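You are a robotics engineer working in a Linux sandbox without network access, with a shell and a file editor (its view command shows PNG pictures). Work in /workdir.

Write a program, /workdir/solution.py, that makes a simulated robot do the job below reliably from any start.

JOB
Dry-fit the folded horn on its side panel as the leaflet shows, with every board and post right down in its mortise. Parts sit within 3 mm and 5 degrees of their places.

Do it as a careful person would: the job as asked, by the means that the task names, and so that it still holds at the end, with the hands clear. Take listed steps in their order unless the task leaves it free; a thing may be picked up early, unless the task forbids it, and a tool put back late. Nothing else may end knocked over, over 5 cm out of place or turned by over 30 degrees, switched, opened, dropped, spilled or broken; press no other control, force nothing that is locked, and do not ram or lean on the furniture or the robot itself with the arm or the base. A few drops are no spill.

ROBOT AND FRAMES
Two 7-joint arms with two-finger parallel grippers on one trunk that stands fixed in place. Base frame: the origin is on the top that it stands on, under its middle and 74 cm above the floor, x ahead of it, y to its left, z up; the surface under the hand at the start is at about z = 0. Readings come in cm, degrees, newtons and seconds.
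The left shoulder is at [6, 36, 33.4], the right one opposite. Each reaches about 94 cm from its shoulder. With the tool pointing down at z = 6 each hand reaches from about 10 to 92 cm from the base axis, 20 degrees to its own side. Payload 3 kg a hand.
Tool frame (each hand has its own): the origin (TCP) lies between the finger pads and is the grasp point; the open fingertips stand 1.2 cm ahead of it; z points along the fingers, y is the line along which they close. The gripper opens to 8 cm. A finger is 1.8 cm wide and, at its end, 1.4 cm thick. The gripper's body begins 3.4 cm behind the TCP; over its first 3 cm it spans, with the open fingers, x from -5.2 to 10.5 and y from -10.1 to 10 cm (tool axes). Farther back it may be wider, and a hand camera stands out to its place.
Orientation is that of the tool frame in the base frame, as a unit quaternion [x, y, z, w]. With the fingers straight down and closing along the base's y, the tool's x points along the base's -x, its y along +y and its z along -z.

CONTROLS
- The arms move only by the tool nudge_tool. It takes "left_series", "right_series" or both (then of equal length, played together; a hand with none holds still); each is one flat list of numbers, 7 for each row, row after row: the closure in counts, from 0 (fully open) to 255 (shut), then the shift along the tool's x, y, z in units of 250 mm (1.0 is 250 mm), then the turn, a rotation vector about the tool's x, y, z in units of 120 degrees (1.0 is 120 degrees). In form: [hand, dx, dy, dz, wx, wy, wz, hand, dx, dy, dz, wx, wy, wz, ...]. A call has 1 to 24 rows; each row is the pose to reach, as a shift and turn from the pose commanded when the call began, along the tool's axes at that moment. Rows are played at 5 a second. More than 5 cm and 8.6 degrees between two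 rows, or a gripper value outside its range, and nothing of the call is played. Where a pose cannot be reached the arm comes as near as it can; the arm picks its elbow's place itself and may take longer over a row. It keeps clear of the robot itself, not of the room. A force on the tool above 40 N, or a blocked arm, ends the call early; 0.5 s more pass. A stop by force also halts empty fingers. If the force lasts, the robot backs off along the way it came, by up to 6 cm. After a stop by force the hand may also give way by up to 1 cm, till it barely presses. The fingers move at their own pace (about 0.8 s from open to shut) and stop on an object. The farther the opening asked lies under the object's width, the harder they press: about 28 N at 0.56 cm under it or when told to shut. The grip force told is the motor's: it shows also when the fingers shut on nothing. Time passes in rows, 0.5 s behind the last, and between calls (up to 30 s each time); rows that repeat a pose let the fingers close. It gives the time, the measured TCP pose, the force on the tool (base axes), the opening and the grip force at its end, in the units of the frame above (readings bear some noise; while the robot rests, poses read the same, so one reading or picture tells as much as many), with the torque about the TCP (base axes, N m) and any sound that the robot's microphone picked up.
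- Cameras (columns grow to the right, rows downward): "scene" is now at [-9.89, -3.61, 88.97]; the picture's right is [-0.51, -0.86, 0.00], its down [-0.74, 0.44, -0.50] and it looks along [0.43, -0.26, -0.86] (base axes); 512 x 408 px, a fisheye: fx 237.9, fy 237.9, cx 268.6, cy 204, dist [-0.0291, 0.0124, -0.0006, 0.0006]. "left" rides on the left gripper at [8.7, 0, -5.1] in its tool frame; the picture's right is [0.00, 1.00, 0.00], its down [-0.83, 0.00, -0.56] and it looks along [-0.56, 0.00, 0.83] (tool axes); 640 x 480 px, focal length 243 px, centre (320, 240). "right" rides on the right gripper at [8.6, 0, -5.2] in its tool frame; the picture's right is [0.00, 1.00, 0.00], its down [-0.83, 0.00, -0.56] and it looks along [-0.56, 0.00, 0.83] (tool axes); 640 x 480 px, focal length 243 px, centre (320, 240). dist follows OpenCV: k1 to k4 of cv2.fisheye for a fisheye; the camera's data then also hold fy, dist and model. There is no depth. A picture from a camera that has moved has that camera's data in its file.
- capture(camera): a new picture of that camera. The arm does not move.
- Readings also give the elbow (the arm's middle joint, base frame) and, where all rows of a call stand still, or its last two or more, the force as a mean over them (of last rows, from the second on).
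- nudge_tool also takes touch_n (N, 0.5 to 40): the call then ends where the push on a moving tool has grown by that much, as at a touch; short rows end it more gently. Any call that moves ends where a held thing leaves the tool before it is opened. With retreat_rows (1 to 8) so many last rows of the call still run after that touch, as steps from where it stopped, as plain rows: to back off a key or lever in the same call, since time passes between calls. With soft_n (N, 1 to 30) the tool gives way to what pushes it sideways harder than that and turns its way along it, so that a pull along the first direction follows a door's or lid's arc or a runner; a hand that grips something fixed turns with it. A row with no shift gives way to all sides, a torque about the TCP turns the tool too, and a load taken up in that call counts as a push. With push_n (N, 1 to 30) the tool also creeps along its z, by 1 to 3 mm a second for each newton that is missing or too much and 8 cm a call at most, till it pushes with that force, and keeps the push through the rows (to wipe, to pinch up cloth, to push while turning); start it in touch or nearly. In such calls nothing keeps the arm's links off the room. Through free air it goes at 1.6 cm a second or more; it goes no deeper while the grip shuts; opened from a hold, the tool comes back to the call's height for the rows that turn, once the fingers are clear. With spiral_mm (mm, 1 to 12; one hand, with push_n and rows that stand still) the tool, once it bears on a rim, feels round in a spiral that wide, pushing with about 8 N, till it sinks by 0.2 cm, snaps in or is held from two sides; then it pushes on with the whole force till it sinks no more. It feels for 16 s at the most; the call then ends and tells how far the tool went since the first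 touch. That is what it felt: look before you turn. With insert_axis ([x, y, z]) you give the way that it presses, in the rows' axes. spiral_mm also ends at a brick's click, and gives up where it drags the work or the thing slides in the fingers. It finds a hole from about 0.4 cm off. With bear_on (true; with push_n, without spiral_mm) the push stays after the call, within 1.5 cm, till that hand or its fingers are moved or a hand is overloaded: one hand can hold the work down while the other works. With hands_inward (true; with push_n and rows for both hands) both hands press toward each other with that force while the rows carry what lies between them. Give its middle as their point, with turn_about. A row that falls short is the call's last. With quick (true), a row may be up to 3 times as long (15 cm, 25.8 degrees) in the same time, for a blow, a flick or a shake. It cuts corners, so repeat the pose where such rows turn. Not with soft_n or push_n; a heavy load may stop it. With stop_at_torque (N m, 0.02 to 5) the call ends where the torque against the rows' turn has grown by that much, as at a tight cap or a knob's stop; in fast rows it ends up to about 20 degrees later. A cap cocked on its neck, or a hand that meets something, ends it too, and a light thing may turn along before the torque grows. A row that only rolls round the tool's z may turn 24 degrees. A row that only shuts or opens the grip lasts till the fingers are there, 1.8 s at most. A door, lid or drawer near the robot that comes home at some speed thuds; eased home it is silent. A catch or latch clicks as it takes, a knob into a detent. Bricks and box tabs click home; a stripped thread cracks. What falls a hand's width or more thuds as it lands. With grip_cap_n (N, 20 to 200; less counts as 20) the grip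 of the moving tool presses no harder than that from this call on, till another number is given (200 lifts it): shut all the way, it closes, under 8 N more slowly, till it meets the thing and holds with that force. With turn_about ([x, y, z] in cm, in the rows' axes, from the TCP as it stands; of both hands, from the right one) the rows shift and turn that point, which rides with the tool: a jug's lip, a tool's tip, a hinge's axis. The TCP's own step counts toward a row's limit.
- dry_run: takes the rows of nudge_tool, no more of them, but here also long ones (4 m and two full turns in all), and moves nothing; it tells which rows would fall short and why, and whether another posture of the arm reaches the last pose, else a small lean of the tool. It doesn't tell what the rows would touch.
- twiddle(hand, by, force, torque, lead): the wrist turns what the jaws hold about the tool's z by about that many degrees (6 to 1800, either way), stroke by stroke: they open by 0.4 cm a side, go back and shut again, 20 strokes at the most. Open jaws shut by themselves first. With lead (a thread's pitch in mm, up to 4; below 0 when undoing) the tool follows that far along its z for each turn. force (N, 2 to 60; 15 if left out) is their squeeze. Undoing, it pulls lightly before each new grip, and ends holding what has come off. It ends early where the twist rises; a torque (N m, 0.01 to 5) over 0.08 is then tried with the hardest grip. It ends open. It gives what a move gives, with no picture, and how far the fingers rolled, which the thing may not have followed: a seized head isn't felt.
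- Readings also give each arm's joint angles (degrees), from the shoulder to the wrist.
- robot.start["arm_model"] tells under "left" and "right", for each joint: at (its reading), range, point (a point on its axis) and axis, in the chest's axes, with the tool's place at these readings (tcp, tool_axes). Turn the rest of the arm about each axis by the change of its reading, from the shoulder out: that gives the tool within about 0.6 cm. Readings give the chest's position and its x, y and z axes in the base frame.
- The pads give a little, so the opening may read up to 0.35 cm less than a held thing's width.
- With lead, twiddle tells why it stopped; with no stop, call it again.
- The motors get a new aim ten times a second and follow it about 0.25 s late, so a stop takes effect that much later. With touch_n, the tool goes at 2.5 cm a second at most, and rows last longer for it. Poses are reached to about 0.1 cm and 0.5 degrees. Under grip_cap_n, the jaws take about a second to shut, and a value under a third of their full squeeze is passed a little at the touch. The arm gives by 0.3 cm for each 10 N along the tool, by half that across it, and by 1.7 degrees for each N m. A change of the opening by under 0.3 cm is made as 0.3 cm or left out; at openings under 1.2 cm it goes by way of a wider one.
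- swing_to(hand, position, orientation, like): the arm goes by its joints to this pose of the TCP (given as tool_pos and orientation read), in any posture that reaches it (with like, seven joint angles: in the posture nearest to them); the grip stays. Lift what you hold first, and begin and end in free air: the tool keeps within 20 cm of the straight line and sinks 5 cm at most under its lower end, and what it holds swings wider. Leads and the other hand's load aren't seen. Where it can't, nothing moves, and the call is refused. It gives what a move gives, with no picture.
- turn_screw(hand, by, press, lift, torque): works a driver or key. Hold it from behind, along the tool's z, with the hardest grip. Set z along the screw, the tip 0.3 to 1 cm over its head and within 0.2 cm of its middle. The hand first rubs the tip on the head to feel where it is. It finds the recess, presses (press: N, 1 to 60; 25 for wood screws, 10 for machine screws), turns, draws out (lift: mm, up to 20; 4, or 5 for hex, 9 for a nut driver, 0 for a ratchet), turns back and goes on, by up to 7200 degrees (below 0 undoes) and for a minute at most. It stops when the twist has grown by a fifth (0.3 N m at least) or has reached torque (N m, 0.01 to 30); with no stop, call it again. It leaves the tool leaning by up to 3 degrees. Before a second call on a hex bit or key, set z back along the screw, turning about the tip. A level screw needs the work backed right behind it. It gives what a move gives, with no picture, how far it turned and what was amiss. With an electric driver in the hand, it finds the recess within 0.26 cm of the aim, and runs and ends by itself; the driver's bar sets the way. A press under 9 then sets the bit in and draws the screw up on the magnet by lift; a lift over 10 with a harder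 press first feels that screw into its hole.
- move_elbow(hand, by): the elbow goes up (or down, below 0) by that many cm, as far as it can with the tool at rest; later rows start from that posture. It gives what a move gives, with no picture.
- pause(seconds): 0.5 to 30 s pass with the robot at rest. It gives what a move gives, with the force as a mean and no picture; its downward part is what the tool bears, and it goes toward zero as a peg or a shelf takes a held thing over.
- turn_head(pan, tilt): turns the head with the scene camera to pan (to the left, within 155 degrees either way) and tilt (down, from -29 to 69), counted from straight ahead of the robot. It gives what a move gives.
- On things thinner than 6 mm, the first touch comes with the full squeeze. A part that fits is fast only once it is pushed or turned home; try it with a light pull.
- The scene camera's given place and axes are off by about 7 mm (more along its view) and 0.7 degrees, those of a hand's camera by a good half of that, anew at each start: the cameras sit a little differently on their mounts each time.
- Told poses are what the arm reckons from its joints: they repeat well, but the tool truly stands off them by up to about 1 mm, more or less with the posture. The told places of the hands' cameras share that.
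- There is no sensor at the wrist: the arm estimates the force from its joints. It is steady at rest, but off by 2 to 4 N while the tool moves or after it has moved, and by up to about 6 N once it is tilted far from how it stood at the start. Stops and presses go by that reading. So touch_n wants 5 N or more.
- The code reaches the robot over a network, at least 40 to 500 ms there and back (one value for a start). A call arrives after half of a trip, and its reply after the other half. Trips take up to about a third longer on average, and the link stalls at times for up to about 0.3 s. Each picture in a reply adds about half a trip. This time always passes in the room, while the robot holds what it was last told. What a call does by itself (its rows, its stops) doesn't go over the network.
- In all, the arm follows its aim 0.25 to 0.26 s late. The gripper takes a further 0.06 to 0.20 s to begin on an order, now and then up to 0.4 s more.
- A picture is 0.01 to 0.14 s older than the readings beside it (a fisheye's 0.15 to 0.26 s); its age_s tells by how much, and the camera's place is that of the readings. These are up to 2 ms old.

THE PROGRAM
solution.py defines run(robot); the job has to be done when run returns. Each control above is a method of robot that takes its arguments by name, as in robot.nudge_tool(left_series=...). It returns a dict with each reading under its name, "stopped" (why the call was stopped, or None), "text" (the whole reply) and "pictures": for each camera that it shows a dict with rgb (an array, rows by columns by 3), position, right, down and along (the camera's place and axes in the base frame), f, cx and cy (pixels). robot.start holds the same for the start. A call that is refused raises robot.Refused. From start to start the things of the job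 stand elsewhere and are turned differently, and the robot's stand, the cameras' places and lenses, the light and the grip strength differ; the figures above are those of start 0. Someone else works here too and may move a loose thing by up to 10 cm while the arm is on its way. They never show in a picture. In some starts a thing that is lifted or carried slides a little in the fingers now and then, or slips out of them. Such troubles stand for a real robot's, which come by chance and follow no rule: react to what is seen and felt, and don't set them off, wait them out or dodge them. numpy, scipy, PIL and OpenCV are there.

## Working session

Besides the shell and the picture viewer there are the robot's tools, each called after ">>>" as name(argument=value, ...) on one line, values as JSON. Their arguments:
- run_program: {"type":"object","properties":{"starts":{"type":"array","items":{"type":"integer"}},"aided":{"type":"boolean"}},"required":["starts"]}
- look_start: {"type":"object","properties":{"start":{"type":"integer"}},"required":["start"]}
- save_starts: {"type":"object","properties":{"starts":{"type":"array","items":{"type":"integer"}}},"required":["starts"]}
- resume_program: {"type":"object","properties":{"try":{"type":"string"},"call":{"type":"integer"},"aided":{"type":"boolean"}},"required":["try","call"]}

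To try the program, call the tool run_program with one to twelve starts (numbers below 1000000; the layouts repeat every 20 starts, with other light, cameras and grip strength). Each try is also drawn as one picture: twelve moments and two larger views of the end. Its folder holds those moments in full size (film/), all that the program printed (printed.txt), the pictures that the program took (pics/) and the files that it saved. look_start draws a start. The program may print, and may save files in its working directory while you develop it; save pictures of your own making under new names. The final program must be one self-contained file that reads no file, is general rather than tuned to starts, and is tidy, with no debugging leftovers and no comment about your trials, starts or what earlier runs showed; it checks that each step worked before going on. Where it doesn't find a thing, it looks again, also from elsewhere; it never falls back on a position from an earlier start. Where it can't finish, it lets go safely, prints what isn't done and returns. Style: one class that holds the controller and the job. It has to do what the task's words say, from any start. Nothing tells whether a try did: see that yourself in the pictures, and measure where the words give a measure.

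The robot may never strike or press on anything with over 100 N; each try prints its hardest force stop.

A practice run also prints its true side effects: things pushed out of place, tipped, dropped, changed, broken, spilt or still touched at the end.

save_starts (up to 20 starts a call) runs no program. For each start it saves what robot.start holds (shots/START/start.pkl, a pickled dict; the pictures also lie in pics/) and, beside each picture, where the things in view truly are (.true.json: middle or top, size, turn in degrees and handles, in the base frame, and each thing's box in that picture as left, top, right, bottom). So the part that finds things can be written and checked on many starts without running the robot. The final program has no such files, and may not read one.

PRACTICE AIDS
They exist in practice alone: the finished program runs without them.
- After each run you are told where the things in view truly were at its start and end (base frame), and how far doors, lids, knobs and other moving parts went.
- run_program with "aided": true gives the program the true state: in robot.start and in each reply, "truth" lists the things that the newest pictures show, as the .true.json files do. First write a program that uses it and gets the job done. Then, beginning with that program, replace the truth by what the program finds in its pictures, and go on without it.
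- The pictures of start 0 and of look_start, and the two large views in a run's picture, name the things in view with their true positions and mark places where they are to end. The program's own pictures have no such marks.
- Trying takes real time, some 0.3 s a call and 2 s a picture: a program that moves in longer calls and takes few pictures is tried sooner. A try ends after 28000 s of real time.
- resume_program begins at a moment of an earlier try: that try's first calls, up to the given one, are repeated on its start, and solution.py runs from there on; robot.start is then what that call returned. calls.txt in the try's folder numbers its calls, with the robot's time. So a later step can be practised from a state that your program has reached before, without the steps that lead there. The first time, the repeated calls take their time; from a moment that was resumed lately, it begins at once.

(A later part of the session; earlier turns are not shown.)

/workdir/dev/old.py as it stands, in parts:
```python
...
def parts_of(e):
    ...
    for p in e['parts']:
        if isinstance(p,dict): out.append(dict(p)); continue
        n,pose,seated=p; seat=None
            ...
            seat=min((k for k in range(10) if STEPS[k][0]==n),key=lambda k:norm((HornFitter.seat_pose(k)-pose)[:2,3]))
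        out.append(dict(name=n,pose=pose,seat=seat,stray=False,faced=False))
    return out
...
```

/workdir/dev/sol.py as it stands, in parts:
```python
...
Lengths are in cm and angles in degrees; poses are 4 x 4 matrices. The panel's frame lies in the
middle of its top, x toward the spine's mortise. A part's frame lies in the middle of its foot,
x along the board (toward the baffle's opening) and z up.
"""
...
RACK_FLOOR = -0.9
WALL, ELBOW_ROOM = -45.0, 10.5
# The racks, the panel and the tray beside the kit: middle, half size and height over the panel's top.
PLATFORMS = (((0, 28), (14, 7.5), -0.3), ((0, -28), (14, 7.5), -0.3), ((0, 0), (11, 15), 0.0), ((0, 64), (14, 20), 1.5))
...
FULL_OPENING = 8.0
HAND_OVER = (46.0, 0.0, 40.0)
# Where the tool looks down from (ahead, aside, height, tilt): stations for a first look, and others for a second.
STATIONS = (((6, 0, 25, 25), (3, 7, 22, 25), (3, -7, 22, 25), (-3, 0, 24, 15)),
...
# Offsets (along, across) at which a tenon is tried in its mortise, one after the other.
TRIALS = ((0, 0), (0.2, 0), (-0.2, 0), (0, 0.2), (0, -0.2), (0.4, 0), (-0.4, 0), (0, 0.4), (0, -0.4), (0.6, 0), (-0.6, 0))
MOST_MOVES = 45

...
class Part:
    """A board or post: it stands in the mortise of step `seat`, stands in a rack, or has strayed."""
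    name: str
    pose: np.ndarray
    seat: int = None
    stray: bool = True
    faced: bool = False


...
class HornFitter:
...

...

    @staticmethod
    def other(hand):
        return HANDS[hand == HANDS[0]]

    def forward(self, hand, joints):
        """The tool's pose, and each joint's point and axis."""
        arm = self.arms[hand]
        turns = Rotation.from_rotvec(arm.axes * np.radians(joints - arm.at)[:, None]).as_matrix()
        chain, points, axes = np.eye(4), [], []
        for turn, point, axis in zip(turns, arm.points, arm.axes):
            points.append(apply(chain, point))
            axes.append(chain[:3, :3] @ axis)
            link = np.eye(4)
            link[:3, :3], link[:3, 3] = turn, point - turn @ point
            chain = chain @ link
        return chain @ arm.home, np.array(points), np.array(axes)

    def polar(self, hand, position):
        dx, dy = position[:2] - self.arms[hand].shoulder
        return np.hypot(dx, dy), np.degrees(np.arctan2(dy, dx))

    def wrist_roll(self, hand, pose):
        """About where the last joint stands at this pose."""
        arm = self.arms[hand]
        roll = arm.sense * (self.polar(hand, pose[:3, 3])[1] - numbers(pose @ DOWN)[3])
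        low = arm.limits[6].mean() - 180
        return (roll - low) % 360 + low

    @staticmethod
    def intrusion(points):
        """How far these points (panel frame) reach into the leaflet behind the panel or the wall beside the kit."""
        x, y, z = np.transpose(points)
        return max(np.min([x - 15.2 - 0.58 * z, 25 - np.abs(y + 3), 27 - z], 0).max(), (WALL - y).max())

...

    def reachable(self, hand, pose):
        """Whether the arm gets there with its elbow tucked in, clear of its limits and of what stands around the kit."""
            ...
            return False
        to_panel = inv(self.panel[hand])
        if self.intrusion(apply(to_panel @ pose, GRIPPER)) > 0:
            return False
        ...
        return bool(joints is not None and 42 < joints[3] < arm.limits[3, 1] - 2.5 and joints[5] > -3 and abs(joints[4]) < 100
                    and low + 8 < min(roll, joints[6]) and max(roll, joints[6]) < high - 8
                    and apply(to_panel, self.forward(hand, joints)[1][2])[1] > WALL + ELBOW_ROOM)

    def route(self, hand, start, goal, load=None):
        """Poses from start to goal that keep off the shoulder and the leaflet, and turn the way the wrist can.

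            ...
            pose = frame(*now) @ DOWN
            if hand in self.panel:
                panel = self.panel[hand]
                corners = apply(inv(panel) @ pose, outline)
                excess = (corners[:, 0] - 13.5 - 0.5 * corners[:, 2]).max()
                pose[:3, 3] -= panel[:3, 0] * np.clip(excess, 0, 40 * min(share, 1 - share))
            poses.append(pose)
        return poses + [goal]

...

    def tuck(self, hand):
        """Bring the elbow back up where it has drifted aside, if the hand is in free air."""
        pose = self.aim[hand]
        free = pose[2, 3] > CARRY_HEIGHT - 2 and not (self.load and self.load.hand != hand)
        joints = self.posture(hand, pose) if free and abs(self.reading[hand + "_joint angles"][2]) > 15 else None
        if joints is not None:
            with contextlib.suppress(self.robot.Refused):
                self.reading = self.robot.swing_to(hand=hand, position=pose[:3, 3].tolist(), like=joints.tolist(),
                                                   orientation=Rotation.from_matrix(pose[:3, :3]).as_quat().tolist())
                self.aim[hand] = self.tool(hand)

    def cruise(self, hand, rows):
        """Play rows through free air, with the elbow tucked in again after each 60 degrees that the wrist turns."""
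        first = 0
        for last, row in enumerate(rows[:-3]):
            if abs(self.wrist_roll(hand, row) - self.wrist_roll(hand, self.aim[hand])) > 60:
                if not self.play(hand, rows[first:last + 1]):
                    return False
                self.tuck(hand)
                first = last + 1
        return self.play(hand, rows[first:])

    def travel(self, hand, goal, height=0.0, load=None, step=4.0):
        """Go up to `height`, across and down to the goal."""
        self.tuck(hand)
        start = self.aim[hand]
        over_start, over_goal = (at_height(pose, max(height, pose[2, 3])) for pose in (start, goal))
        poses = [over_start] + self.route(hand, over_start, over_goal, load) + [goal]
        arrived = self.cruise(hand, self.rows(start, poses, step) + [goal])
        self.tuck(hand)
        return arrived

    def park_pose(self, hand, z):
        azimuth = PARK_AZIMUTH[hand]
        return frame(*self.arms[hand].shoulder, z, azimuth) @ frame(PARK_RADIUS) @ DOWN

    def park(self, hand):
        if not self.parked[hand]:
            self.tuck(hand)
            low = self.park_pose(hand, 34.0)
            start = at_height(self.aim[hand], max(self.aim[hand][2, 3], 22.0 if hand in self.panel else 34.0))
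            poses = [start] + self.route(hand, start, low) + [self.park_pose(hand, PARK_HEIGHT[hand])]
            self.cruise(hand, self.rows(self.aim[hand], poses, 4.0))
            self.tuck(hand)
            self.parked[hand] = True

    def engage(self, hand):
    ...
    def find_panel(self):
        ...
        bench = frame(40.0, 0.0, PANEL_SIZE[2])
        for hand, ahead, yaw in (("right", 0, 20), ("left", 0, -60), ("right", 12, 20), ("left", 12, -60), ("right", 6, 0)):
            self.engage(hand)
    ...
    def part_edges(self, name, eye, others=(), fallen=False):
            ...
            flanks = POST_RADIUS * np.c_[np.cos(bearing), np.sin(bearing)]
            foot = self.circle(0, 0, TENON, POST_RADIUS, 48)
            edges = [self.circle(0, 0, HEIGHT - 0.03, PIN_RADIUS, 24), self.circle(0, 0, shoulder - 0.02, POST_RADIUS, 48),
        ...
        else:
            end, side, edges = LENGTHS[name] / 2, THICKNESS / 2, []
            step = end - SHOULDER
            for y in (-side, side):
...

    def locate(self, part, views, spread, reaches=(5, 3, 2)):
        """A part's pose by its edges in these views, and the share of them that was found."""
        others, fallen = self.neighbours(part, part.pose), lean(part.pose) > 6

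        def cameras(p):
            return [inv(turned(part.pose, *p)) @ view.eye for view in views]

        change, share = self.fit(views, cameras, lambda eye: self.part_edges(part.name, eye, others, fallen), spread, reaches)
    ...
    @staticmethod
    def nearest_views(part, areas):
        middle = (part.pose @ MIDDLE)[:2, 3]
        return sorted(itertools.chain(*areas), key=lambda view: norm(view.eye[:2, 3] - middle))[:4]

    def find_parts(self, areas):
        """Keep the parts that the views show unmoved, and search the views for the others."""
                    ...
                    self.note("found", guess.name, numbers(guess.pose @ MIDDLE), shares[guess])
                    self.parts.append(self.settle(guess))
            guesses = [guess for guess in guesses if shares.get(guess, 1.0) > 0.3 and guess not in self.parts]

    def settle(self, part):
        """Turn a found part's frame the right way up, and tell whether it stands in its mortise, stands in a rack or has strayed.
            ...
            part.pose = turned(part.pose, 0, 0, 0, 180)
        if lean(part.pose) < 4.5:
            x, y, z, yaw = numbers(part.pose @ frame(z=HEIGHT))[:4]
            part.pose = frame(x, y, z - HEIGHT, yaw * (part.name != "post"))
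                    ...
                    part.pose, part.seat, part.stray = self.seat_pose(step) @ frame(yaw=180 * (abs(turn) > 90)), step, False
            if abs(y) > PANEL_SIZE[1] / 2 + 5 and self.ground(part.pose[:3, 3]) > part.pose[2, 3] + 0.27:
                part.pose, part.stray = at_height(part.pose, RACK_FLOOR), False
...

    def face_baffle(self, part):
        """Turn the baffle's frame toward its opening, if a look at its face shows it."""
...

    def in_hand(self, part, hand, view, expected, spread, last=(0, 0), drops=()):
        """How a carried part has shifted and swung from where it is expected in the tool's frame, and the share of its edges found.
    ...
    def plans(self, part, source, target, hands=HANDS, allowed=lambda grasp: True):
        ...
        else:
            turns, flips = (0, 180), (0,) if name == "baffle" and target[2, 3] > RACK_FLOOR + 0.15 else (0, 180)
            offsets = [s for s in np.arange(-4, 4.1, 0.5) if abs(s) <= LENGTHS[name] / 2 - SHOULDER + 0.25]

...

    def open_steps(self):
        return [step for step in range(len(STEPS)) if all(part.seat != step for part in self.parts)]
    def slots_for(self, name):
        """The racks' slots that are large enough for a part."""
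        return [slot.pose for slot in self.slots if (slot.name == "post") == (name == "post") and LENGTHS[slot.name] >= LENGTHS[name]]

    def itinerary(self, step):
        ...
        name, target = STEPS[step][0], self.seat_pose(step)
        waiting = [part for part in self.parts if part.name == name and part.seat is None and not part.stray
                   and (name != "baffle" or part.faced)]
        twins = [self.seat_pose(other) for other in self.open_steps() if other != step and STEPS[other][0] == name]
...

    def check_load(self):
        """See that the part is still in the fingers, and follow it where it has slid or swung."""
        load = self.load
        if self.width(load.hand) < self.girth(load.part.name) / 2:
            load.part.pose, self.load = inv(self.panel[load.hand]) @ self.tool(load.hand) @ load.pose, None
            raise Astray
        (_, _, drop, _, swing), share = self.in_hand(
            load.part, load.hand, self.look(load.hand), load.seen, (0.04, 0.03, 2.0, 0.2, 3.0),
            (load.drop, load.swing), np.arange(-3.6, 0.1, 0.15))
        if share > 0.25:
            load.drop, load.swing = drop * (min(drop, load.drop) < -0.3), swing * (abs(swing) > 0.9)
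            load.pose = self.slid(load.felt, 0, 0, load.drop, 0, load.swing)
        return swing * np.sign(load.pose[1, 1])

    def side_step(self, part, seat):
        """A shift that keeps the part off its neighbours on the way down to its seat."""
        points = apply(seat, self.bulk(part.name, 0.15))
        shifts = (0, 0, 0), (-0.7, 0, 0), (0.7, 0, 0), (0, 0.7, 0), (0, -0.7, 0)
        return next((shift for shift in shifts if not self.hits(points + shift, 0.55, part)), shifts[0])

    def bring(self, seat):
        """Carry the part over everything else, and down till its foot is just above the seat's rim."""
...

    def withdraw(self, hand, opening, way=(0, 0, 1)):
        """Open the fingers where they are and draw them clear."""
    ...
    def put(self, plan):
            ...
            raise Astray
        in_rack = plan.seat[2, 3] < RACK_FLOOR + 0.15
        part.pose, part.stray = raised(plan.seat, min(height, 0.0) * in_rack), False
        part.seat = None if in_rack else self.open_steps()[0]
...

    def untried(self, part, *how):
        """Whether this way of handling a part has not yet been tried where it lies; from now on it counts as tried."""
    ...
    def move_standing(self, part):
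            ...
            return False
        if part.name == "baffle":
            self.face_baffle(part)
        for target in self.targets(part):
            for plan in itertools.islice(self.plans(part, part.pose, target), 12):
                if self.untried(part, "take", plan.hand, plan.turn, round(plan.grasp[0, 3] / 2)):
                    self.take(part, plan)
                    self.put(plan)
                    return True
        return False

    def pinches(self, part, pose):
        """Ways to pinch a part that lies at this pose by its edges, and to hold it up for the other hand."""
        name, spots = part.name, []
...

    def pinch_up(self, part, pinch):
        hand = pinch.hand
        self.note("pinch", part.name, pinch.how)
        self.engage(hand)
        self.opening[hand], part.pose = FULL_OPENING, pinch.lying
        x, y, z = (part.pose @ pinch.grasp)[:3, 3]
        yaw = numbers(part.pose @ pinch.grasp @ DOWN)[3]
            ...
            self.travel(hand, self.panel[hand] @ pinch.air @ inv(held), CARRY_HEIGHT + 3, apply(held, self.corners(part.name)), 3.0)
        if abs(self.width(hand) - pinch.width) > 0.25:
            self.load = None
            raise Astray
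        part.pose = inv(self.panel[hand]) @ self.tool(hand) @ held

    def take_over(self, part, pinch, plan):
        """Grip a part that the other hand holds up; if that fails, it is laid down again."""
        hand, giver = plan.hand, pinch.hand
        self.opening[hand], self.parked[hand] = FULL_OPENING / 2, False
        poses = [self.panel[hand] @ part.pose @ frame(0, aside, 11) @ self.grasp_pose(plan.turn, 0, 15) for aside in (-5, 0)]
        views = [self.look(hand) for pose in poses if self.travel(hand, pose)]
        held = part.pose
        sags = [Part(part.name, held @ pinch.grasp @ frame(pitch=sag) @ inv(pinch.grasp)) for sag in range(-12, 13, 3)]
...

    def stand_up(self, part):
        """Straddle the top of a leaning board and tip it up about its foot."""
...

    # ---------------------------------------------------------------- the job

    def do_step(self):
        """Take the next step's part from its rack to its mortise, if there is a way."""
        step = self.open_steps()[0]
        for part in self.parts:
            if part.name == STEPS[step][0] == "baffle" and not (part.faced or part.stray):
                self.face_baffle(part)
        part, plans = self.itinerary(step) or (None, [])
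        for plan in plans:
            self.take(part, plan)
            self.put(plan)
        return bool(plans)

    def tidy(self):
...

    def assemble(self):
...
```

```bash
cd /workdir/dev; cp sol.py sol_v5b.py; python3 - <<'EOF1'
s=open('sol.py').read()
def between(a,b,new):
    global s
    i=s.index(a); k=s.index(b,i); s=s[:i]+new+s[k:]
def swap(a,b):
    global s
    assert s.count(a)==1,(a,s.count(a)); s=s.replace(a,b)

swap('''WALL, ELBOW_ROOM = -45.0, 10.5
''','''BACK_WALL, SIDE_WALL = 36.0, -50.0
''')
swap('''HAND_OVER = (46.0, 0.0, 40.0)
''','''HAND_OVER_HEIGHT = 38.0
''')
between('TRIALS = (','MOST_MOVES','''TRIALS = ((0, 0), (0.2, 0), (-0.2, 0), (0.1, 0.18), (-0.1, -0.18), (0.1, -0.18), (-0.1, 0.18), (0.4, 0), (-0.4, 0),
          (0, 0.36), (0, -0.36), (0.3, 0.18), (-0.3, -0.18), (0.3, -0.18), (-0.3, 0.18), (0.6, 0), (-0.6, 0))
''')
swap('MOST_MOVES = 45','MOST_MOVES = 70')
swap('''    """A board or post: it stands in the mortise of step `seat`, stands in a rack, or has strayed."""''',
'''    """A board or post: it stands in the mortise of step `seat`, stands in a rack, or has strayed.

    For the baffle, `opening` tells toward which end of its x axis the opening lies, once that is known.
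    """''')
swap("    faced: bool = False\n","    opening: int = 0\n")
swap("middle of its foot,\nx along the board (toward the baffle's opening) and z up.","middle of its foot,\nx along the board and z up.")

between('    @staticmethod\n    def intrusion','    def reachable','''    @staticmethod
    def intrusion(points):
        """How far these points (panel frame) reach into the room kept free before the leaflet and the two walls."""
        x, y, z = np.transpose(points)
        leaflet = np.min([x - 15.2 - 0.58 * z, 25 - np.abs(y + 3), 27 - z], 0)
        return np.max([leaflet, x - BACK_WALL + 4, SIDE_WALL + 5 - y])

    def elbow_room(self, hand, joints):
        """How much nearer to the side wall the elbow may go from these joint angles."""
        if hand not in self.panel or joints is None:
            return np.inf
        return apply(inv(self.panel[hand]), self.forward(hand, joints)[1][2])[1] - SIDE_WALL - 15.5

    def solve(self, hand, joints, pose, free=slice(None)):
        """The joint angles that give this pose after the least motion of the free joints, or None."""
        joints = np.array(joints, float)
        for _ in range(25):
            tool, points, axes = self.forward(hand, joints)
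            turn = Rotation.from_matrix(pose[:3, :3] @ tool[:3, :3].T).as_rotvec()
            error = np.r_[pose[:3, 3] - tool[:3, 3], 30 * turn]
            if norm(error) < 0.03:
                return joints
            jacobian = np.c_[np.cross(axes, tool[:3, 3] - points), 30 * axes].T[:, free]
            step = np.degrees(jacobian.T @ np.linalg.solve(jacobian @ jacobian.T + 0.5 * np.eye(6), error))
            joints[free] += step * min(1, 20 / np.abs(step).max())
        return None

    def posture(self, hand, pose):
        """The joint angles that give this pose with the elbow tucked in, straight over the arm, or None."""
        azimuth = self.arms[hand].sense * self.polar(hand, pose[:3, 3])[1]
        return self.solve(hand, (azimuth, 0, 0, 140, 0, 40, self.wrist_roll(hand, pose)), pose, [0, 1, 3, 4, 5, 6])

''')
swap('''        to_panel = inv(self.panel[hand])
        if self.intrusion(apply(to_panel @ pose, GRIPPER)) > 0:''','''        if self.intrusion(apply(inv(self.panel[hand]) @ pose, GRIPPER)) > 0:''')
swap('''max(roll, joints[6]) < high - 8
                    and apply(to_panel, self.forward(hand, joints)[1][2])[1] > WALL + ELBOW_ROOM)''','''max(roll, joints[6]) < high - 8 and self.elbow_room(hand, joints) > 0)''')
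swap('''keep off the shoulder and the leaflet, and turn''','''keep off the shoulder, the leaflet and the wall, and turn''')
swap('''            if hand in self.panel:
                panel = self.panel[hand]
                corners''','''            if hand in self.panel:
                panel = self.panel[hand]
                for _ in range(12 * bool(arm.shoulder[1] - panel[1, 3] < SIDE_WALL + 33)):
                    if self.elbow_room(hand, self.posture(hand, pose)) > 1:
                        break
                    pose[:3, 3] += frame(yaw=azimuth)[:3, 0]
                corners''')
between('    def tuck(self','    def park_pose','''    def tuck(self, hand):
        """Bring the elbow back over the arm while the tool stays where it is, in free air."""
        pose = self.aim[hand]
        joints = self.posture(hand, pose)
        if joints is not None and pose[2, 3] > CARRY_HEIGHT - 2:
            with contextlib.suppress(self.robot.Refused):
                self.reading = self.robot.swing_to(hand=hand, position=pose[:3, 3].tolist(), like=joints.tolist(),
                                                   orientation=Rotation.from_matrix(pose[:3, :3]).as_quat().tolist())
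                self.aim[hand] = self.tool(hand)

    def rows_before_tuck(self, hand, rows):
        """How many of the rows can be played before the elbow drifts too far aside, or toward the wall."""
        joints = self.reading[hand + "_joint angles"]
        for count, (previous, row) in enumerate(zip([self.aim[hand]] + rows, rows)):
            drift, joints = abs(joints[2]), self.solve(hand, joints, row)
            if joints is None:
                break
            if previous[2, 3] > CARRY_HEIGHT - 2 and drift > 6 and (abs(joints[2]) > 40 or self.elbow_room(hand, joints) < 0):
                return count
        return len(rows)

    def cruise(self, hand, rows):
        """Play rows through free air, with a halt wherever the elbow has to be tucked in."""
        least = 0
        while rows:
            count = max(least, self.rows_before_tuck(hand, rows))
            if not self.play(hand, rows[:count]):
                return False
            rows, least = rows[count:], 2
            if rows:
                self.tuck(hand)
        return True

    def travel(self, hand, goal, height=0.0, load=None, step=4.0):
        """Go up to `height`, across and down to the goal."""
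        start = self.aim[hand]
        over_start, over_goal = (at_height(pose, max(height, pose[2, 3])) for pose in (start, goal))
        poses = [over_start] + self.route(hand, over_start, over_goal, load) + [goal]
        arrived = self.cruise(hand, self.rows(start, poses, step) + [goal])
        if abs(self.reading[hand + "_joint angles"][2]) > 20:
            self.tuck(hand)
        return arrived

''')
swap('''        if not self.parked[hand]:
            self.tuck(hand)
            low''','''        if not self.parked[hand]:
            low''')
swap('''            self.cruise(hand, self.rows(self.aim[hand], poses, 4.0))
            self.tuck(hand)
''','''            self.cruise(hand, self.rows(self.aim[hand], poses, 4.0))
            if abs(self.reading[hand + "_joint angles"][2]) > 10:
                self.tuck(hand)
''')
swap('("right", 12, 20), ("left", 12, -60), ("right", 6, 0)','("right", 8, 20), ("left", 8, -60), ("right", 4, 0)')

between('''            foot = self.circle(0, 0, TENON, POST_RADIUS, 48)''','''        else:
            end, side, edges''','''            edges = [self.line((*flank, TENON), (*flank, shoulder), 0.2) for flank in flanks if norm(eye[:2]) > 2 * POST_RADIUS]
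            for z, radius, count, way in ((HEIGHT - 0.03, PIN_RADIUS, 24, 1), (shoulder - 0.02, POST_RADIUS, 48, 1),
                                          (TENON, POST_RADIUS, 48, -1), (0.03, PIN_RADIUS, 24, -1))[:3 + fallen]:
                ring = self.circle(0, 0, z, radius, count)
                edges.append(ring[(ring[:, :2] @ eye[:2] > radius ** 2) | (way * (eye[2] - z) > 0)])
''')
swap('''        others, fallen = self.neighbours(part, part.pose), lean(part.pose) > 6

        def cameras(p):
            return [inv(turned(part.pose, *p)) @ view.eye for view in views]
''','''        others, fallen = self.neighbours(part, part.pose), bool(lean(part.pose) > 6)
        if part.name == "post" and len(spread) == 6:
            spread = *spread[:3], 0.01, spread[5], spread[5]

        def cameras(p):
            return [inv(turned(part.pose, *p)) @ view.eye for view in views]
''')
swap('''    def locate(self''','''    def out_of_sight(self, view, points, but):
        """Which points (panel frame) a view does not show, for its frame, the gripper or the other parts."""
        hidden = ~self.in_sight(view, view.eye, points)
        for part in self.parts:
            if part is not but:
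                hidden |= self.blocked(apply(inv(part.pose), view.eye[:3, 3]), apply(inv(part.pose), points), self.solids(part.name, 0.3))
        return hidden

    def locate(self''')
swap("self.parts.append(self.settle(guess))","self.parts.append(self.settle(guess, self.nearest_views(guess, areas, 8)))")
swap("def nearest_views(part, areas):","def nearest_views(part, areas, count=4):")
swap("key=lambda view: norm(view.eye[:2, 3] - middle))[:4]\n\n    def find_parts","key=lambda view: norm(view.eye[:2, 3] - middle))[:count]\n\n    def find_parts")
swap("def settle(self, part):","def settle(self, part, views):")
between('''        if lean(part.pose) < 4.5:
            x, y, z, yaw''','''            if abs(y) > PANEL''','''        if part.name == "baffle":
            self.find_opening(part, views)
        if lean(part.pose) < 4.5:
            x, y, z, yaw = numbers(part.pose @ frame(z=HEIGHT))[:4]
            part.pose = frame(x, y, z - HEIGHT, yaw * (part.name != "post"))
            for step, flip in itertools.product(self.open_steps(), self.flips(part)):
                seat = self.seat_pose(step) @ frame(yaw=flip)
                *shift, turn = np.abs(numbers(inv(seat) @ part.pose)[:4])
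                if STEPS[step][0] == part.name and np.less(shift, (0.45, 0.45, 0.3)).all() and (turn < 3 or part.name == "post"):
                    part.pose, part.seat, part.stray = seat, step, False
                    break
''')
between('    def face_baffle','    def in_hand','''    def find_opening(self, part, views):
        """See at which end of the baffle the rim of its opening shows, if one of the views tells."""
        ring, clearest = self.circle(0, 0, 0, BAFFLE_HOLE[1], 32)[:, :3], 0.22
        for view in views:
            sight = (inv(part.pose @ MIDDLE) @ view.eye)[:3, 3]
            rims = np.array([apply(part.pose @ frame(end * BAFFLE_HOLE[0], np.sign(sight[1]) * THICKNESS / 2, HEIGHT / 2, roll=90), ring)
                             for end in (1, -1)])
            shown = ~self.out_of_sight(view, rims, part)
            if abs(sight[1]) > 0.4 * norm(sight) and shown.sum(1).min() >= 9:
                ahead, behind = (self.support(view, rims, np.roll(rims, -1, 1)) * shown).sum(1) / shown.sum(1)
                self.note("opening", shown.sum(1), ahead, behind)
                if max(ahead, behind) > 0.42 and abs(ahead - behind) > clearest:
                    part.opening, clearest = int(np.sign(ahead - behind)), abs(ahead - behind)

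    def face_baffle(self, part):
        """Look at the standing baffle's faces till its opening has been seen."""
        hand = min(HANDS, key=lambda hand: self.polar(hand, (self.panel[hand] @ part.pose)[:3, 3])[0])
        x, y, _, yaw = numbers(part.pose)[:4]
        inward = np.sign(-part.pose[:2, 1] @ (x, y))
        for side, (turn, distance, z) in itertools.product((inward, -inward), ((90, 5, 17), (60, 5, 17), (120, 5, 17), (30, 7, 18), (150, 7, 18))):
            pose = None if part.opening else self.viewpoint(hand, *apply(part.pose, (0, side * distance, 0))[:2], z, yaw - side * turn, 0)
            if pose is not None:
                self.engage(hand)
                self.opening[hand] = FULL_OPENING
                if self.travel(hand, pose):
                    self.find_opening(part, [self.prepare(self.look(hand))])

''')
swap('''            turns, flips = (0, 180), (0,) if name == "baffle" and target[2, 3] > RACK_FLOOR + 0.15 else (0, 180)
''','''            turns, flips = (0, 180), (0, 180) if self.in_rack(target) else self.flips(part)
''')
swap('''    def open_steps(self):''','''    @staticmethod
    def in_rack(pose):
        return pose[2, 3] < (RACK_FLOOR - TENON) / 2

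    @staticmethod
    def flips(part):
        """The turns with which a part may go into its mortise."""
        return {1: (0,), -1: (180,), 0: ()}[part.opening] if part.name == "baffle" else (0, 180)

    def open_steps(self):''')
swap('''        """The racks' slots that are large enough for a part."""
        return [slot.pose for slot in self.slots if (slot.name == "post") == (name == "post") and LENGTHS[slot.name] >= LENGTHS[name]]''',
'''        """The racks' slots that are large enough for a part, the snuggest first."""
        return [slot.pose for slot in sorted(self.slots, key=lambda slot: LENGTHS[slot.name])
                if (slot.name == "post") == (name == "post") and LENGTHS[slot.name] >= LENGTHS[name]]''')
swap('''part.seat is None and not part.stray
                   and (name != "baffle" or part.faced)]''','''part.seat is None and not part.stray]''')

between('    def check_load','    def side_step','''    def check_load(self):
        """See that the part is still in the fingers, and follow it where it has slid or swung."""
        load = self.load
        part, held = load.part, inv(self.panel[load.hand]) @ self.tool(load.hand) @ load.pose
        if self.width(load.hand) < self.girth(part.name) / 2:
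            part.pose, self.load = held, None
            raise Astray
        view = self.look(load.hand)
        (_, _, drop, _, swing), share = self.in_hand(part, load.hand, view, load.seen, (0.04, 0.03, 2.0, 0.2, 3.0),
                                                     (load.drop, load.swing), np.arange(-3.6, 0.1, 0.15))
        if part.name == "post" and self.out_of_sight(view, apply(held, [(0, 0, 2)]), part).any():
            swing = load.swing
        if share > 0.25:
            load.drop, load.swing = drop * (min(drop, load.drop) < -0.15), swing * (abs(swing) > (1.4 if part.name == "post" else 0.9))
            load.pose = self.slid(load.felt, 0, 0, load.drop, 0, load.swing)
        return swing * np.sign(load.pose[1, 1])

''')
between('    def bring(self','    def withdraw','''    def fly(self, goal, foot):
        """Lift the held part over everything else, carry it to the goal and lower it till its foot is 3 cm over the panel."""
        load = self.load
        hand, outline = load.hand, apply(load.pose, self.corners(load.part.name))
        if not self.move(hand, [raised(self.aim[hand], 4.5)], step=0.6, rest=0):
            return False
        height = self.panel[hand][2, 3] + HEIGHT - TENON + SLIDE_ROOM + goal[2, 3] - foot
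        over_start, over_goal = at_height(self.aim[hand], max(height, self.aim[hand][2, 3])), at_height(goal, height)
        rows = (self.rows(self.aim[hand], [over_start], 4.8) + [over_start]
                + self.rows(over_start, self.route(hand, over_start, over_goal, outline), 4.8, 8.3) + [over_goal]
                + self.rows(over_goal, [raised(goal, TENON + 3.0)], 4.8))
        return self.cruise(hand, rows + rows[-1:])

    def bring(self, seat):
        """Take the held part to its seat, till its foot is just above the rim."""
        load = self.load
        hand = load.hand
        aside, seat = frame(*self.panel[hand][:3, :3] @ self.side_step(load.part, seat)), self.panel[hand] @ seat
        for _ in range(3):
            arrived = self.fly(aside @ seat @ inv(load.pose), seat[2, 3])
            self.check_load()
            if arrived:
                break
        else:
            raise Unfinished(f"the way of the {load.part.name} is blocked")
        for _ in range(3):
            tool = seat @ inv(load.pose)
            arrived = self.move(hand, [raised(aside @ tool, TENON + 0.9), raised(tool, TENON + 0.4)], step=0.5, touch_n=12)
            self.check_load()
            if arrived:
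                break

    def insert(self, seat):
        """Feel the tenon into its slot and press it home; returns how high its foot came to stand, or None."""
        load = self.load
        hand, way, roomy = load.hand, 1, self.in_rack(seat) and load.part.name != "post"
        seat = self.panel[hand] @ seat
        for along, across in sorted(TRIALS, key=lambda trial: roomy and trial[0] != 0 and trial[1] == 0):
            aim = seat @ frame(way * along, across)
            self.move(hand, [raised(aim @ inv(load.pose), TENON + 0.3)], step=0.3, rest=2)
            lag = 0.7 * numbers(inv(aim) @ self.tool(hand) @ load.pose)
            tool = aim @ frame(-lag[0], -lag[1], 0, -lag[3]) @ inv(load.pose)
            self.move(hand, [raised(tool, TENON + 0.15)])
            self.move(hand, [raised(tool, -0.45)], step=0.15, rest=3, touch_n=22)
            pitch = self.check_load()
            height = (inv(seat) @ self.tool(hand) @ load.pose)[2, 3]
            self.note("insert", way * along, across, numbers(inv(seat) @ self.tool(hand) @ load.pose), self.reading[hand + "_wrist_force"])
            if height < 0.22:
                return height
            if (along, across) == TRIALS[0] and pitch < 0:
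                way = -1
            self.move(hand, [raised(self.tool(hand), TENON + 0.5)], step=0.3)
        return None

''')
swap('''        in_rack = plan.seat[2, 3] < RACK_FLOOR + 0.15
''','''        in_rack = self.in_rack(plan.seat)
''')

between('    def untried(self','    def pinch_up','''    def untried(self, part, how):
        """Whether this way of handling a part has not yet been tried where it lies."""
        return not any(how == other and norm((pose - part.pose)[:3] @ MIDDLE[:, 3]) < 0.8 for other, pose in self.tried)

    def targets(self, part):
        """Where a stray part can go: its mortise if its turn has come, or a rack."""
        step = self.open_steps()[0]
        return [self.seat_pose(step)] * (STEPS[step][0] == part.name) + self.slots_for(part.name)

    def carry(self, part, plan):
        self.take(part, plan)
        self.put(plan)

    def carries(self, part):
        """Ways to carry off a stray part that can be gripped by its top as it stands."""
        if lean(part.pose) < 50 and (part.name == "post" or part.pose[2, 1] < 0.08):
            for target in self.targets(part):
                for plan in itertools.islice(self.plans(part, part.pose, target), 12):
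                    how = "take", plan.hand, plan.turn, round(plan.grasp[0, 3] / 2)
                    if self.untried(part, how):
                        yield how, functools.partial(self.carry, part, plan)

    def pinches(self, part, pose):
        """Ways to pinch a part that lies at this pose by its edges, and to hold it up for the other hand."""
        name, spots = part.name, []
        tips = 0.1 - self.girth(name) / 2
        if name == "post":
            spots = [(frame(0, 0, 1.9, roll) @ frame(y=tips, roll=-90) @ frame(z=0.9 * np.sin(np.radians(abs(roll))), yaw=90), 2 * POST_RADIUS, 180)
                     for roll in (0, 20, -20)]
        else:
            spots = [(frame(end * (LENGTHS[name] / 2 - 0.85), tips, HEIGHT / 2, roll=-90), HEIGHT - 2 * TENON, turn)
                     for end in (1, -1) for turn in (0, 180)]
            if LENGTHS[name] < FULL_OPENING:
                spots.append((frame(0, tips, 1.9, roll=-90) @ frame(yaw=90), LENGTHS[name], 180))
        if not self.free_above(part, pose):
            return
        hands = sorted(HANDS, key=lambda hand: self.polar(hand, (self.panel[hand] @ pose)[:3, 3])[0])
        for flip, tilt, (spot, width, turn) in itertools.product((0, 180), (0, 12, -12, 24, -24), spots):
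            lying, opening = turned(pose, 0, 0, 0, 0, flip), min(FULL_OPENING, width + 1.0)
            grasp = spot @ frame(pitch=tilt) @ frame(z=1.2 + 0.9 * np.tan(np.radians(abs(tilt))), yaw=turn) @ DOWN
            for hand in hands if self.gripper_fits(part, lying @ grasp, opening, 0.35) else ():
                tool = self.panel[hand] @ lying @ grasp
                for x, y in itertools.product((16, 11, 21), (10, 0)) if self.reachable(hand, tool) and self.reachable(hand, aloft(tool)) else ():
                    air = frame(self.panel[hand][0, 3] + x, y, HAND_OVER_HEIGHT, 180 * (hand == "right"), 0, 45) @ inv(MIDDLE)
                    if self.reachable(hand, air @ grasp) and self.can_carry(hand, tool, air @ grasp, apply(inv(grasp), self.corners(name))):
                        yield SimpleNamespace(hand=hand, lying=lying, flip=flip, grasp=grasp, width=width, opening=opening,
                                              air=inv(self.panel[hand]) @ air)

    def passes(self, part):
        """Ways to pinch a lying part up with one hand and pass it to the other, which sets it down upright."""
        for pinch in self.pinches(part, part.pose) if lean(part.pose) > 50 else ():
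            how = "pinch", pinch.hand, *np.round((pinch.lying @ pinch.grasp)[:2, 3] / 3), *np.round((pinch.lying @ pinch.grasp)[:2, 0])
            giver = KDTree(apply(pinch.grasp, np.vstack([BODY, self.fingers(pinch.width)])))

            def apart(grasp):
                return giver.query(apply(grasp, np.vstack([BODY[::3], self.fingers(3.0)])), distance_upper_bound=1.9)[0].min() > 1.9

            known, part.opening = part.opening, part.opening * (-1 if pinch.flip else 1)
            plans = (next(self.plans(part, pinch.air, target, [self.other(pinch.hand)], apart), None) for target in self.targets(part))
            plan = next(filter(None, plans), None) if self.untried(part, how) else None
            part.opening = known
            if plan:
                yield how, functools.partial(self.pass_on, part, pinch, plan)

    def pass_on(self, part, pinch, plan):
        self.pinch_up(part, pinch)
        self.take_over(part, pinch, plan)
        self.put(plan)

''')
swap('''        self.note("pinch", part.name, pinch.how)
''','''        self.note("pinch", part.name, hand, pinch.flip, numbers(pinch.lying @ pinch.grasp @ DOWN))
''')
swap('''        self.opening[hand], part.pose = FULL_OPENING, pinch.lying
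''','''        self.opening[hand], part.pose, part.opening = FULL_OPENING, pinch.lying, part.opening * (-1 if pinch.flip else 1)
''')
swap('''        if abs(self.width(hand) - pinch.width) > 0.25:
            self.load = None
            raise Astray
        part.pose = inv(self.panel[hand]) @ self.tool(hand) @ held
''','''        part.pose = inv(self.panel[hand]) @ self.tool(hand) @ held
        if abs(self.width(hand) - pinch.width) > 0.25:
            self.load = None
            raise Astray
''')
swap('''        poses = [self.panel[hand] @ part.pose @ frame(0, aside, 11) @ self.grasp_pose(plan.turn, 0, 15) for aside in (-5, 0)]
        views = [self.look(hand) for pose in poses if self.travel(hand, pose)]
''','''        poses = (self.panel[hand] @ part.pose @ frame(0, aside, 11) @ self.grasp_pose(plan.turn, offset, tilt)
                 for offset, tilt in ((0, 15), (0, 0), (3, 15), (-3, 0)) for aside in (-5, 0, -2.5))
        poses = itertools.islice((pose for pose in poses if self.reachable(hand, pose)), 2)
        views = [self.look(hand) for pose in poses if self.travel(hand, pose)]
''')
between('    def stand_up(self','    # ---------------------------------------------------------------- the job','''    def tippings(self, part):
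        """Ways to straddle the top of a leaning board and tip it up about its foot."""
        x, y, z, yaw, pitch, roll = numbers(part.pose)
        if part.name == "post" or not 4.5 < roll < 50:
            return
        opening = (THICKNESS + 1.2 * np.sin(np.radians(roll))) / np.cos(np.radians(roll)) + 0.9
        upright, reach = frame(x, y, z - THICKNESS / 2 * np.sin(np.radians(roll)), yaw, pitch), LENGTHS[part.name] / 2 - 0.5
        for offset, turn in itertools.product(sorted(np.linspace(-reach, reach, 15), key=abs), (0, 180)):
            grasp, how = self.grasp_pose(turn, offset, 0, TENON * (abs(offset) > reach - 1.5)), ("tip", round(abs(offset) / 3))
            point = grasp[:3, 3] - (0, 0, 0.5)
            tools = [frame(*apply(frame(x, y, z, yaw, pitch, roll * share), point) - apply(upright, point)) @ upright @ grasp
                     for share in (1, 0.67, 0.33)] + [upright @ grasp]
            if self.untried(part, how) and all(self.gripper_fits(part, tool, opening) for tool in tools):
                for hand in sorted(HANDS, key=self.parked.get):
                    if all(self.reachable(hand, self.panel[hand] @ tool) for tool in (tools[0], tools[-1], raised(tools[0], 10))):
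                        yield how, functools.partial(self.tip_up, hand, [self.panel[hand] @ tool for tool in tools], opening)

    def tip_up(self, hand, tools, opening):
        self.engage(hand)
        self.opening[hand] = opening
        if (self.travel(hand, raised(tools[0], 3), CARRY_HEIGHT) and self.move(hand, tools[:1], step=0.4, touch_n=10)
                and self.move(hand, tools[1:] + [raised(tools[-1], -0.5)], step=0.25, rest=3, touch_n=12)):
            self.grip(hand, 0.0)
            self.move(hand, [raised(tools[-1], -0.75)], step=0.1, rest=2, touch_n=8)
        self.withdraw(hand, opening)

    def drags(self, part):
        """Ways to draw a lying board with the fingertips to where it can be pinched."""
        if part.name == "post" or lean(part.pose) < 50 or not self.free_above(part, part.pose):
            return
        points = apply(part.pose, self.bulk(part.name, 0.45))
        rim = points[np.isin(self.bulk(part.name, 0.45)[:, 2], (0.45, HEIGHT - 0.45))]
        for distance, bearing in itertools.product((3, 5, 8, 12, 18), range(0, 360, 45)):
            way = frame(yaw=bearing)[:3, 0]
            steps = [way * step for step in np.arange(1, distance + 1.1, 1.0)]
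            if (not self.untried(part, ("drag", bearing))
                    or any(self.hits(points + step + (0, 0, 0.5), 0.1, part) or self.intrusion(points + step) > 1
                           or (self.ground(rim + step) > np.maximum(rim[:, 2] + 0.3, self.ground(rim))).any() for step in steps)
                    or not next(self.pinches(part, raised(part.pose, distance, way)), None)):
                continue
            for (x, z), tilt, turn in itertools.product(((0, 0), (0, 2), (0, -2), (2.5, 0), (-2.5, 0), (0, 3.2), (0, -3.2)), (0, 15), range(0, 360, 45)):
                tip = apply(part.pose, (x, THICKNESS / 2, HEIGHT / 2 + z))
                tools = [frame(*tip + step, turn, tilt) @ frame(z=1.5) @ DOWN for step in (0, steps[len(steps) // 2], steps[-1])]
                for hand in sorted(HANDS, key=self.parked.get) if all(self.gripper_fits(part, tool, 0.0) for tool in tools) else ():
                    if all(self.reachable(hand, self.panel[hand] @ tool) for tool in tools + [raised(tools[0], 15)]):
                        yield ("drag", bearing), functools.partial(self.drag, hand, self.panel[hand] @ tools[0], self.panel[hand][:3, :3] @ steps[-1])

    def drag(self, hand, start, shift):
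        self.engage(hand)
        self.opening[hand] = 0.0
        if self.travel(hand, raised(start, 9), CARRY_HEIGHT):
            self.move(hand, [raised(start, -1.5)], step=0.5, touch_n=7)
            self.move(hand, [frame(*shift) @ self.aim[hand]], step=max(0.3, norm(shift) / 22), push_n=10)
            self.aim[hand] = self.tool(hand)
        self.withdraw(hand, 0.0)

    def remedy(self, strays):
        """The first thing not yet tried that brings one of the strays nearer to its place: the part, a name for it and the deed."""
        return next(((part, how, deed) for ways in (self.carries, self.passes, self.tippings, self.drags)
                     for part in strays for how, deed in ways(part)), None)

    def make_room(self, strays):
        """Put the part that was fitted last back into a rack, if the fitted parts are what keeps the hands from a stray."""
        parts, seated = self.parts, [part for part in self.parts if part.seat is not None]
        self.parts = [part for part in parts if part not in seated]
        helps = seated and self.remedy(strays)
        self.parts = parts
        if helps:
            part = max(seated, key=lambda part: part.seat)
            plan = next((plan for slot in self.slots_for(part.name) for plan in self.plans(part, part.pose, slot)), None)
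            if plan:
                self.note("MAKE ROOM", part.name)
                self.carry(part, plan)
                return True
        return False

''')
between('    def do_step(self','    def assemble','''    def do_step(self):
        """Take the next step's part from its rack to its mortise, if there is a way."""
        step = self.open_steps()[0]
        for part in self.parts:
            if part.name == STEPS[step][0] == "baffle" and not part.stray:
                self.face_baffle(part)
        part, plans = self.itinerary(step) or (None, [])
        for plan in plans:
            self.carry(part, plan)
        return bool(plans)

    def tidy(self):
        """Do one thing that brings a stray part nearer to its place, if there is one."""
        strays = sorted((part for part in self.parts if part.stray), key=lambda part: -(part.pose @ MIDDLE)[2, 3])
        remedy = self.remedy(strays)
        if not remedy:
            return bool(strays) and self.make_room(strays)
        part, how, deed = remedy
        self.note("REMEDY", part.name, how)
        self.tried.append((how, part.pose))
        deed()
        return True

''')
open('sol.py','w').write(s)
s=open('old.py').read()
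s=s.replace("out.append(dict(p)); continue","out.append({k:v for k,v in p.items() if k!='faced'}); continue").replace(",faced=False","")
open('old.py','w').write(s)
s=open('t_plan.py').read()
s=s.replace("SimpleNamespace(name=n,pose=frame(x,y,RACK_FLOOR,a),seat=None,stray=False,faced=True)","Part(n,frame(x,y,RACK_FLOOR,a),None,False,1)")
open('t_plan.py','w').write(s)
EOF1
grep -n "faced\|HAND_OVER\b\|WALL" sol.py; python3 t_plan.py 12 | cut -c1-200; python3 t_dbg2.py 019_start52 post "[(83,84,85,86)]" 2>/dev/null
```

```text
26:BACK_WALL, SIDE_WALL = 36.0, -50.0
195:        return np.max([leaflet, x - BACK_WALL + 4, SIDE_WALL + 5 - y])
201:        return apply(inv(self.panel[hand]), self.forward(hand, joints)[1][2])[1] - SIDE_WALL - 15.5
256:                for _ in range(12 * bool(arm.shoulder[1] - panel[1, 3] < SIDE_WALL + 33)):
(29, -22) spi:R0,0 lon:L0,0 med:R0,0s-0.5t15d1.9 sho:R0,0s-2.5t25d1.5 def:L180,0 pos:R60,0 pos:L330,0t25d2.3 baf:R180,180s-3.5+L180,0 end:R0,0s-1 end:L0,0s-0.5 4
(29, -17) spi:R0,0 lon:R0,0 med:R0,0s-4t10d2.3 sho:L180,0s3.5 def:L0,0 pos:R60,30t10 pos:L330,0t15d2.3 baf:R180,180s-2.5t10d2.3+L180,0s-1 end:R0,0s-1t10d1.9 end:L0,0 5
(29, -7) spi:R0,0 lon:R0,0 med:L0,0s-0.5 sho:L180,0s3 def:R0,0t10d1.9 pos:R60,0 pos:L300,0 baf:L180,0s-1 end:R0,0 end:L180,0s-0.5 2
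(34, -27) spi:R0,0 lon:R0,0s-0.5 med:R0,0 sho:R0,0s-0.5t15d2.3 def:R0,0 pos:R60,0 pos:L300,0 baf:R180,180+L180,0 end:L0,0 end:R0,0t10d1.9 4
(34, -22) spi:R0,0 lon:R0,0 med:R0,0s-0.5 sho:R0,0s-1.5t15d2.3 def:R0,0 pos:R60,0 pos:L300,0 baf:R180,180+L180,0 end:R0,0 end:L0,0 5
(34, -17) spi:R0,0 lon:R0,0 med:R0,0s-2 sho:L0,0s-0.5 def:L0,0 pos:R60,0 pos:L300,0 baf:R180,180s-1+L180,0 end:R0,0 end:L0,0 6
(34, -12) spi:R0,0 lon:R0,0 med:L0,0 sho:L0,0s-0.5 def:L0,0 pos:R60,0 pos:L300,0 baf:R180,180s-2.5+L180,0 end:L0,0 end:R0,0s-1.5 5
(39, -27) spi:R0,0 lon:R0,0 med:R0,0 sho:R0,0s-1 def:R0,0 pos:R60,0 pos:L300,0 baf:R180,180+L180,0 end:L0,0 end:R0,0 5
(39, -22) spi:R0,0 lon:R0,0 med:R0,0 sho:R0,0s-2 def:R0,0 pos:R60,0 pos:L300,0 baf:R180,180+L180,0 end:L0,0 end:R0,0 6
(39, -17) spi:R0,0 lon:R0,0 med:R0,0 sho:R0,0s-3 def:R0,0 pos:R60,0 pos:L300,0 baf:R0,0 end:R0,0 end:R0,0 2
(39, -12) spi:R0,0 lon:R0,0 med:R0,0 sho:L0,0 def:L0,0 pos:L300,0 pos:R30,0 baf:R0,0 end:R0,0 end:R0,0 2
(39, -7) spi:R0,0 lon:R0,0 med:R0,0 sho:L0,0 def:L0,0 pos:R60,0 pos:L330,0 baf:R0,0 end:R0,0 end:R0,0 2
[(array([ -5.5, -11.8,   0.9]), 159.0, 90), (array([3.5, 9.9, 3.8]), 93.0, 0)]
1.0 False [ 3.2  9.7  3.4 45.2  0.   0. ] [ 3.4  9.9  3.9 45.2 -0.5 -0.2] 0.79
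1.0 True [ -5.5 -12.5   0.8  68.2  88.2 180. ] [ -5.7 -12.2   1.   68.2  81.6 178.3] 0.27
1.0 True [ -5.8 -11.7   1.8  68.9  90.    0. ] [ -5.6 -11.9   0.9  68.9  89.9   0.4] 0.53
1.0 True [ -5.8 -11.7   1.9  69.3  88.    0. ] [  -5.6  -11.9    0.9 -110.8   90.  -179.8] 0.51
1.0 True [  -5.2  -12.1    1.2 -112.1   90.     0. ] [  -5.5  -11.9    0.8 -112.1   89.6   -0.9] 0.5
1.0 True [ -5.8 -12.1   1.2  69.1  90.    0. ] [ -5.6 -11.9   0.9  69.1  89.9   0.5] 0.52
0.98 True [ -5.8 -11.8   2.   68.7  90.    0. ] [  -5.6  -11.8    0.9 -111.3   89.5 -179.4] 0.48
0.97 True [  -5.2  -11.5    2.2 -113.2   83.7   -0. ] [ -5.6 -11.9   0.9  66.8  89.9 178.1] 0.52
```

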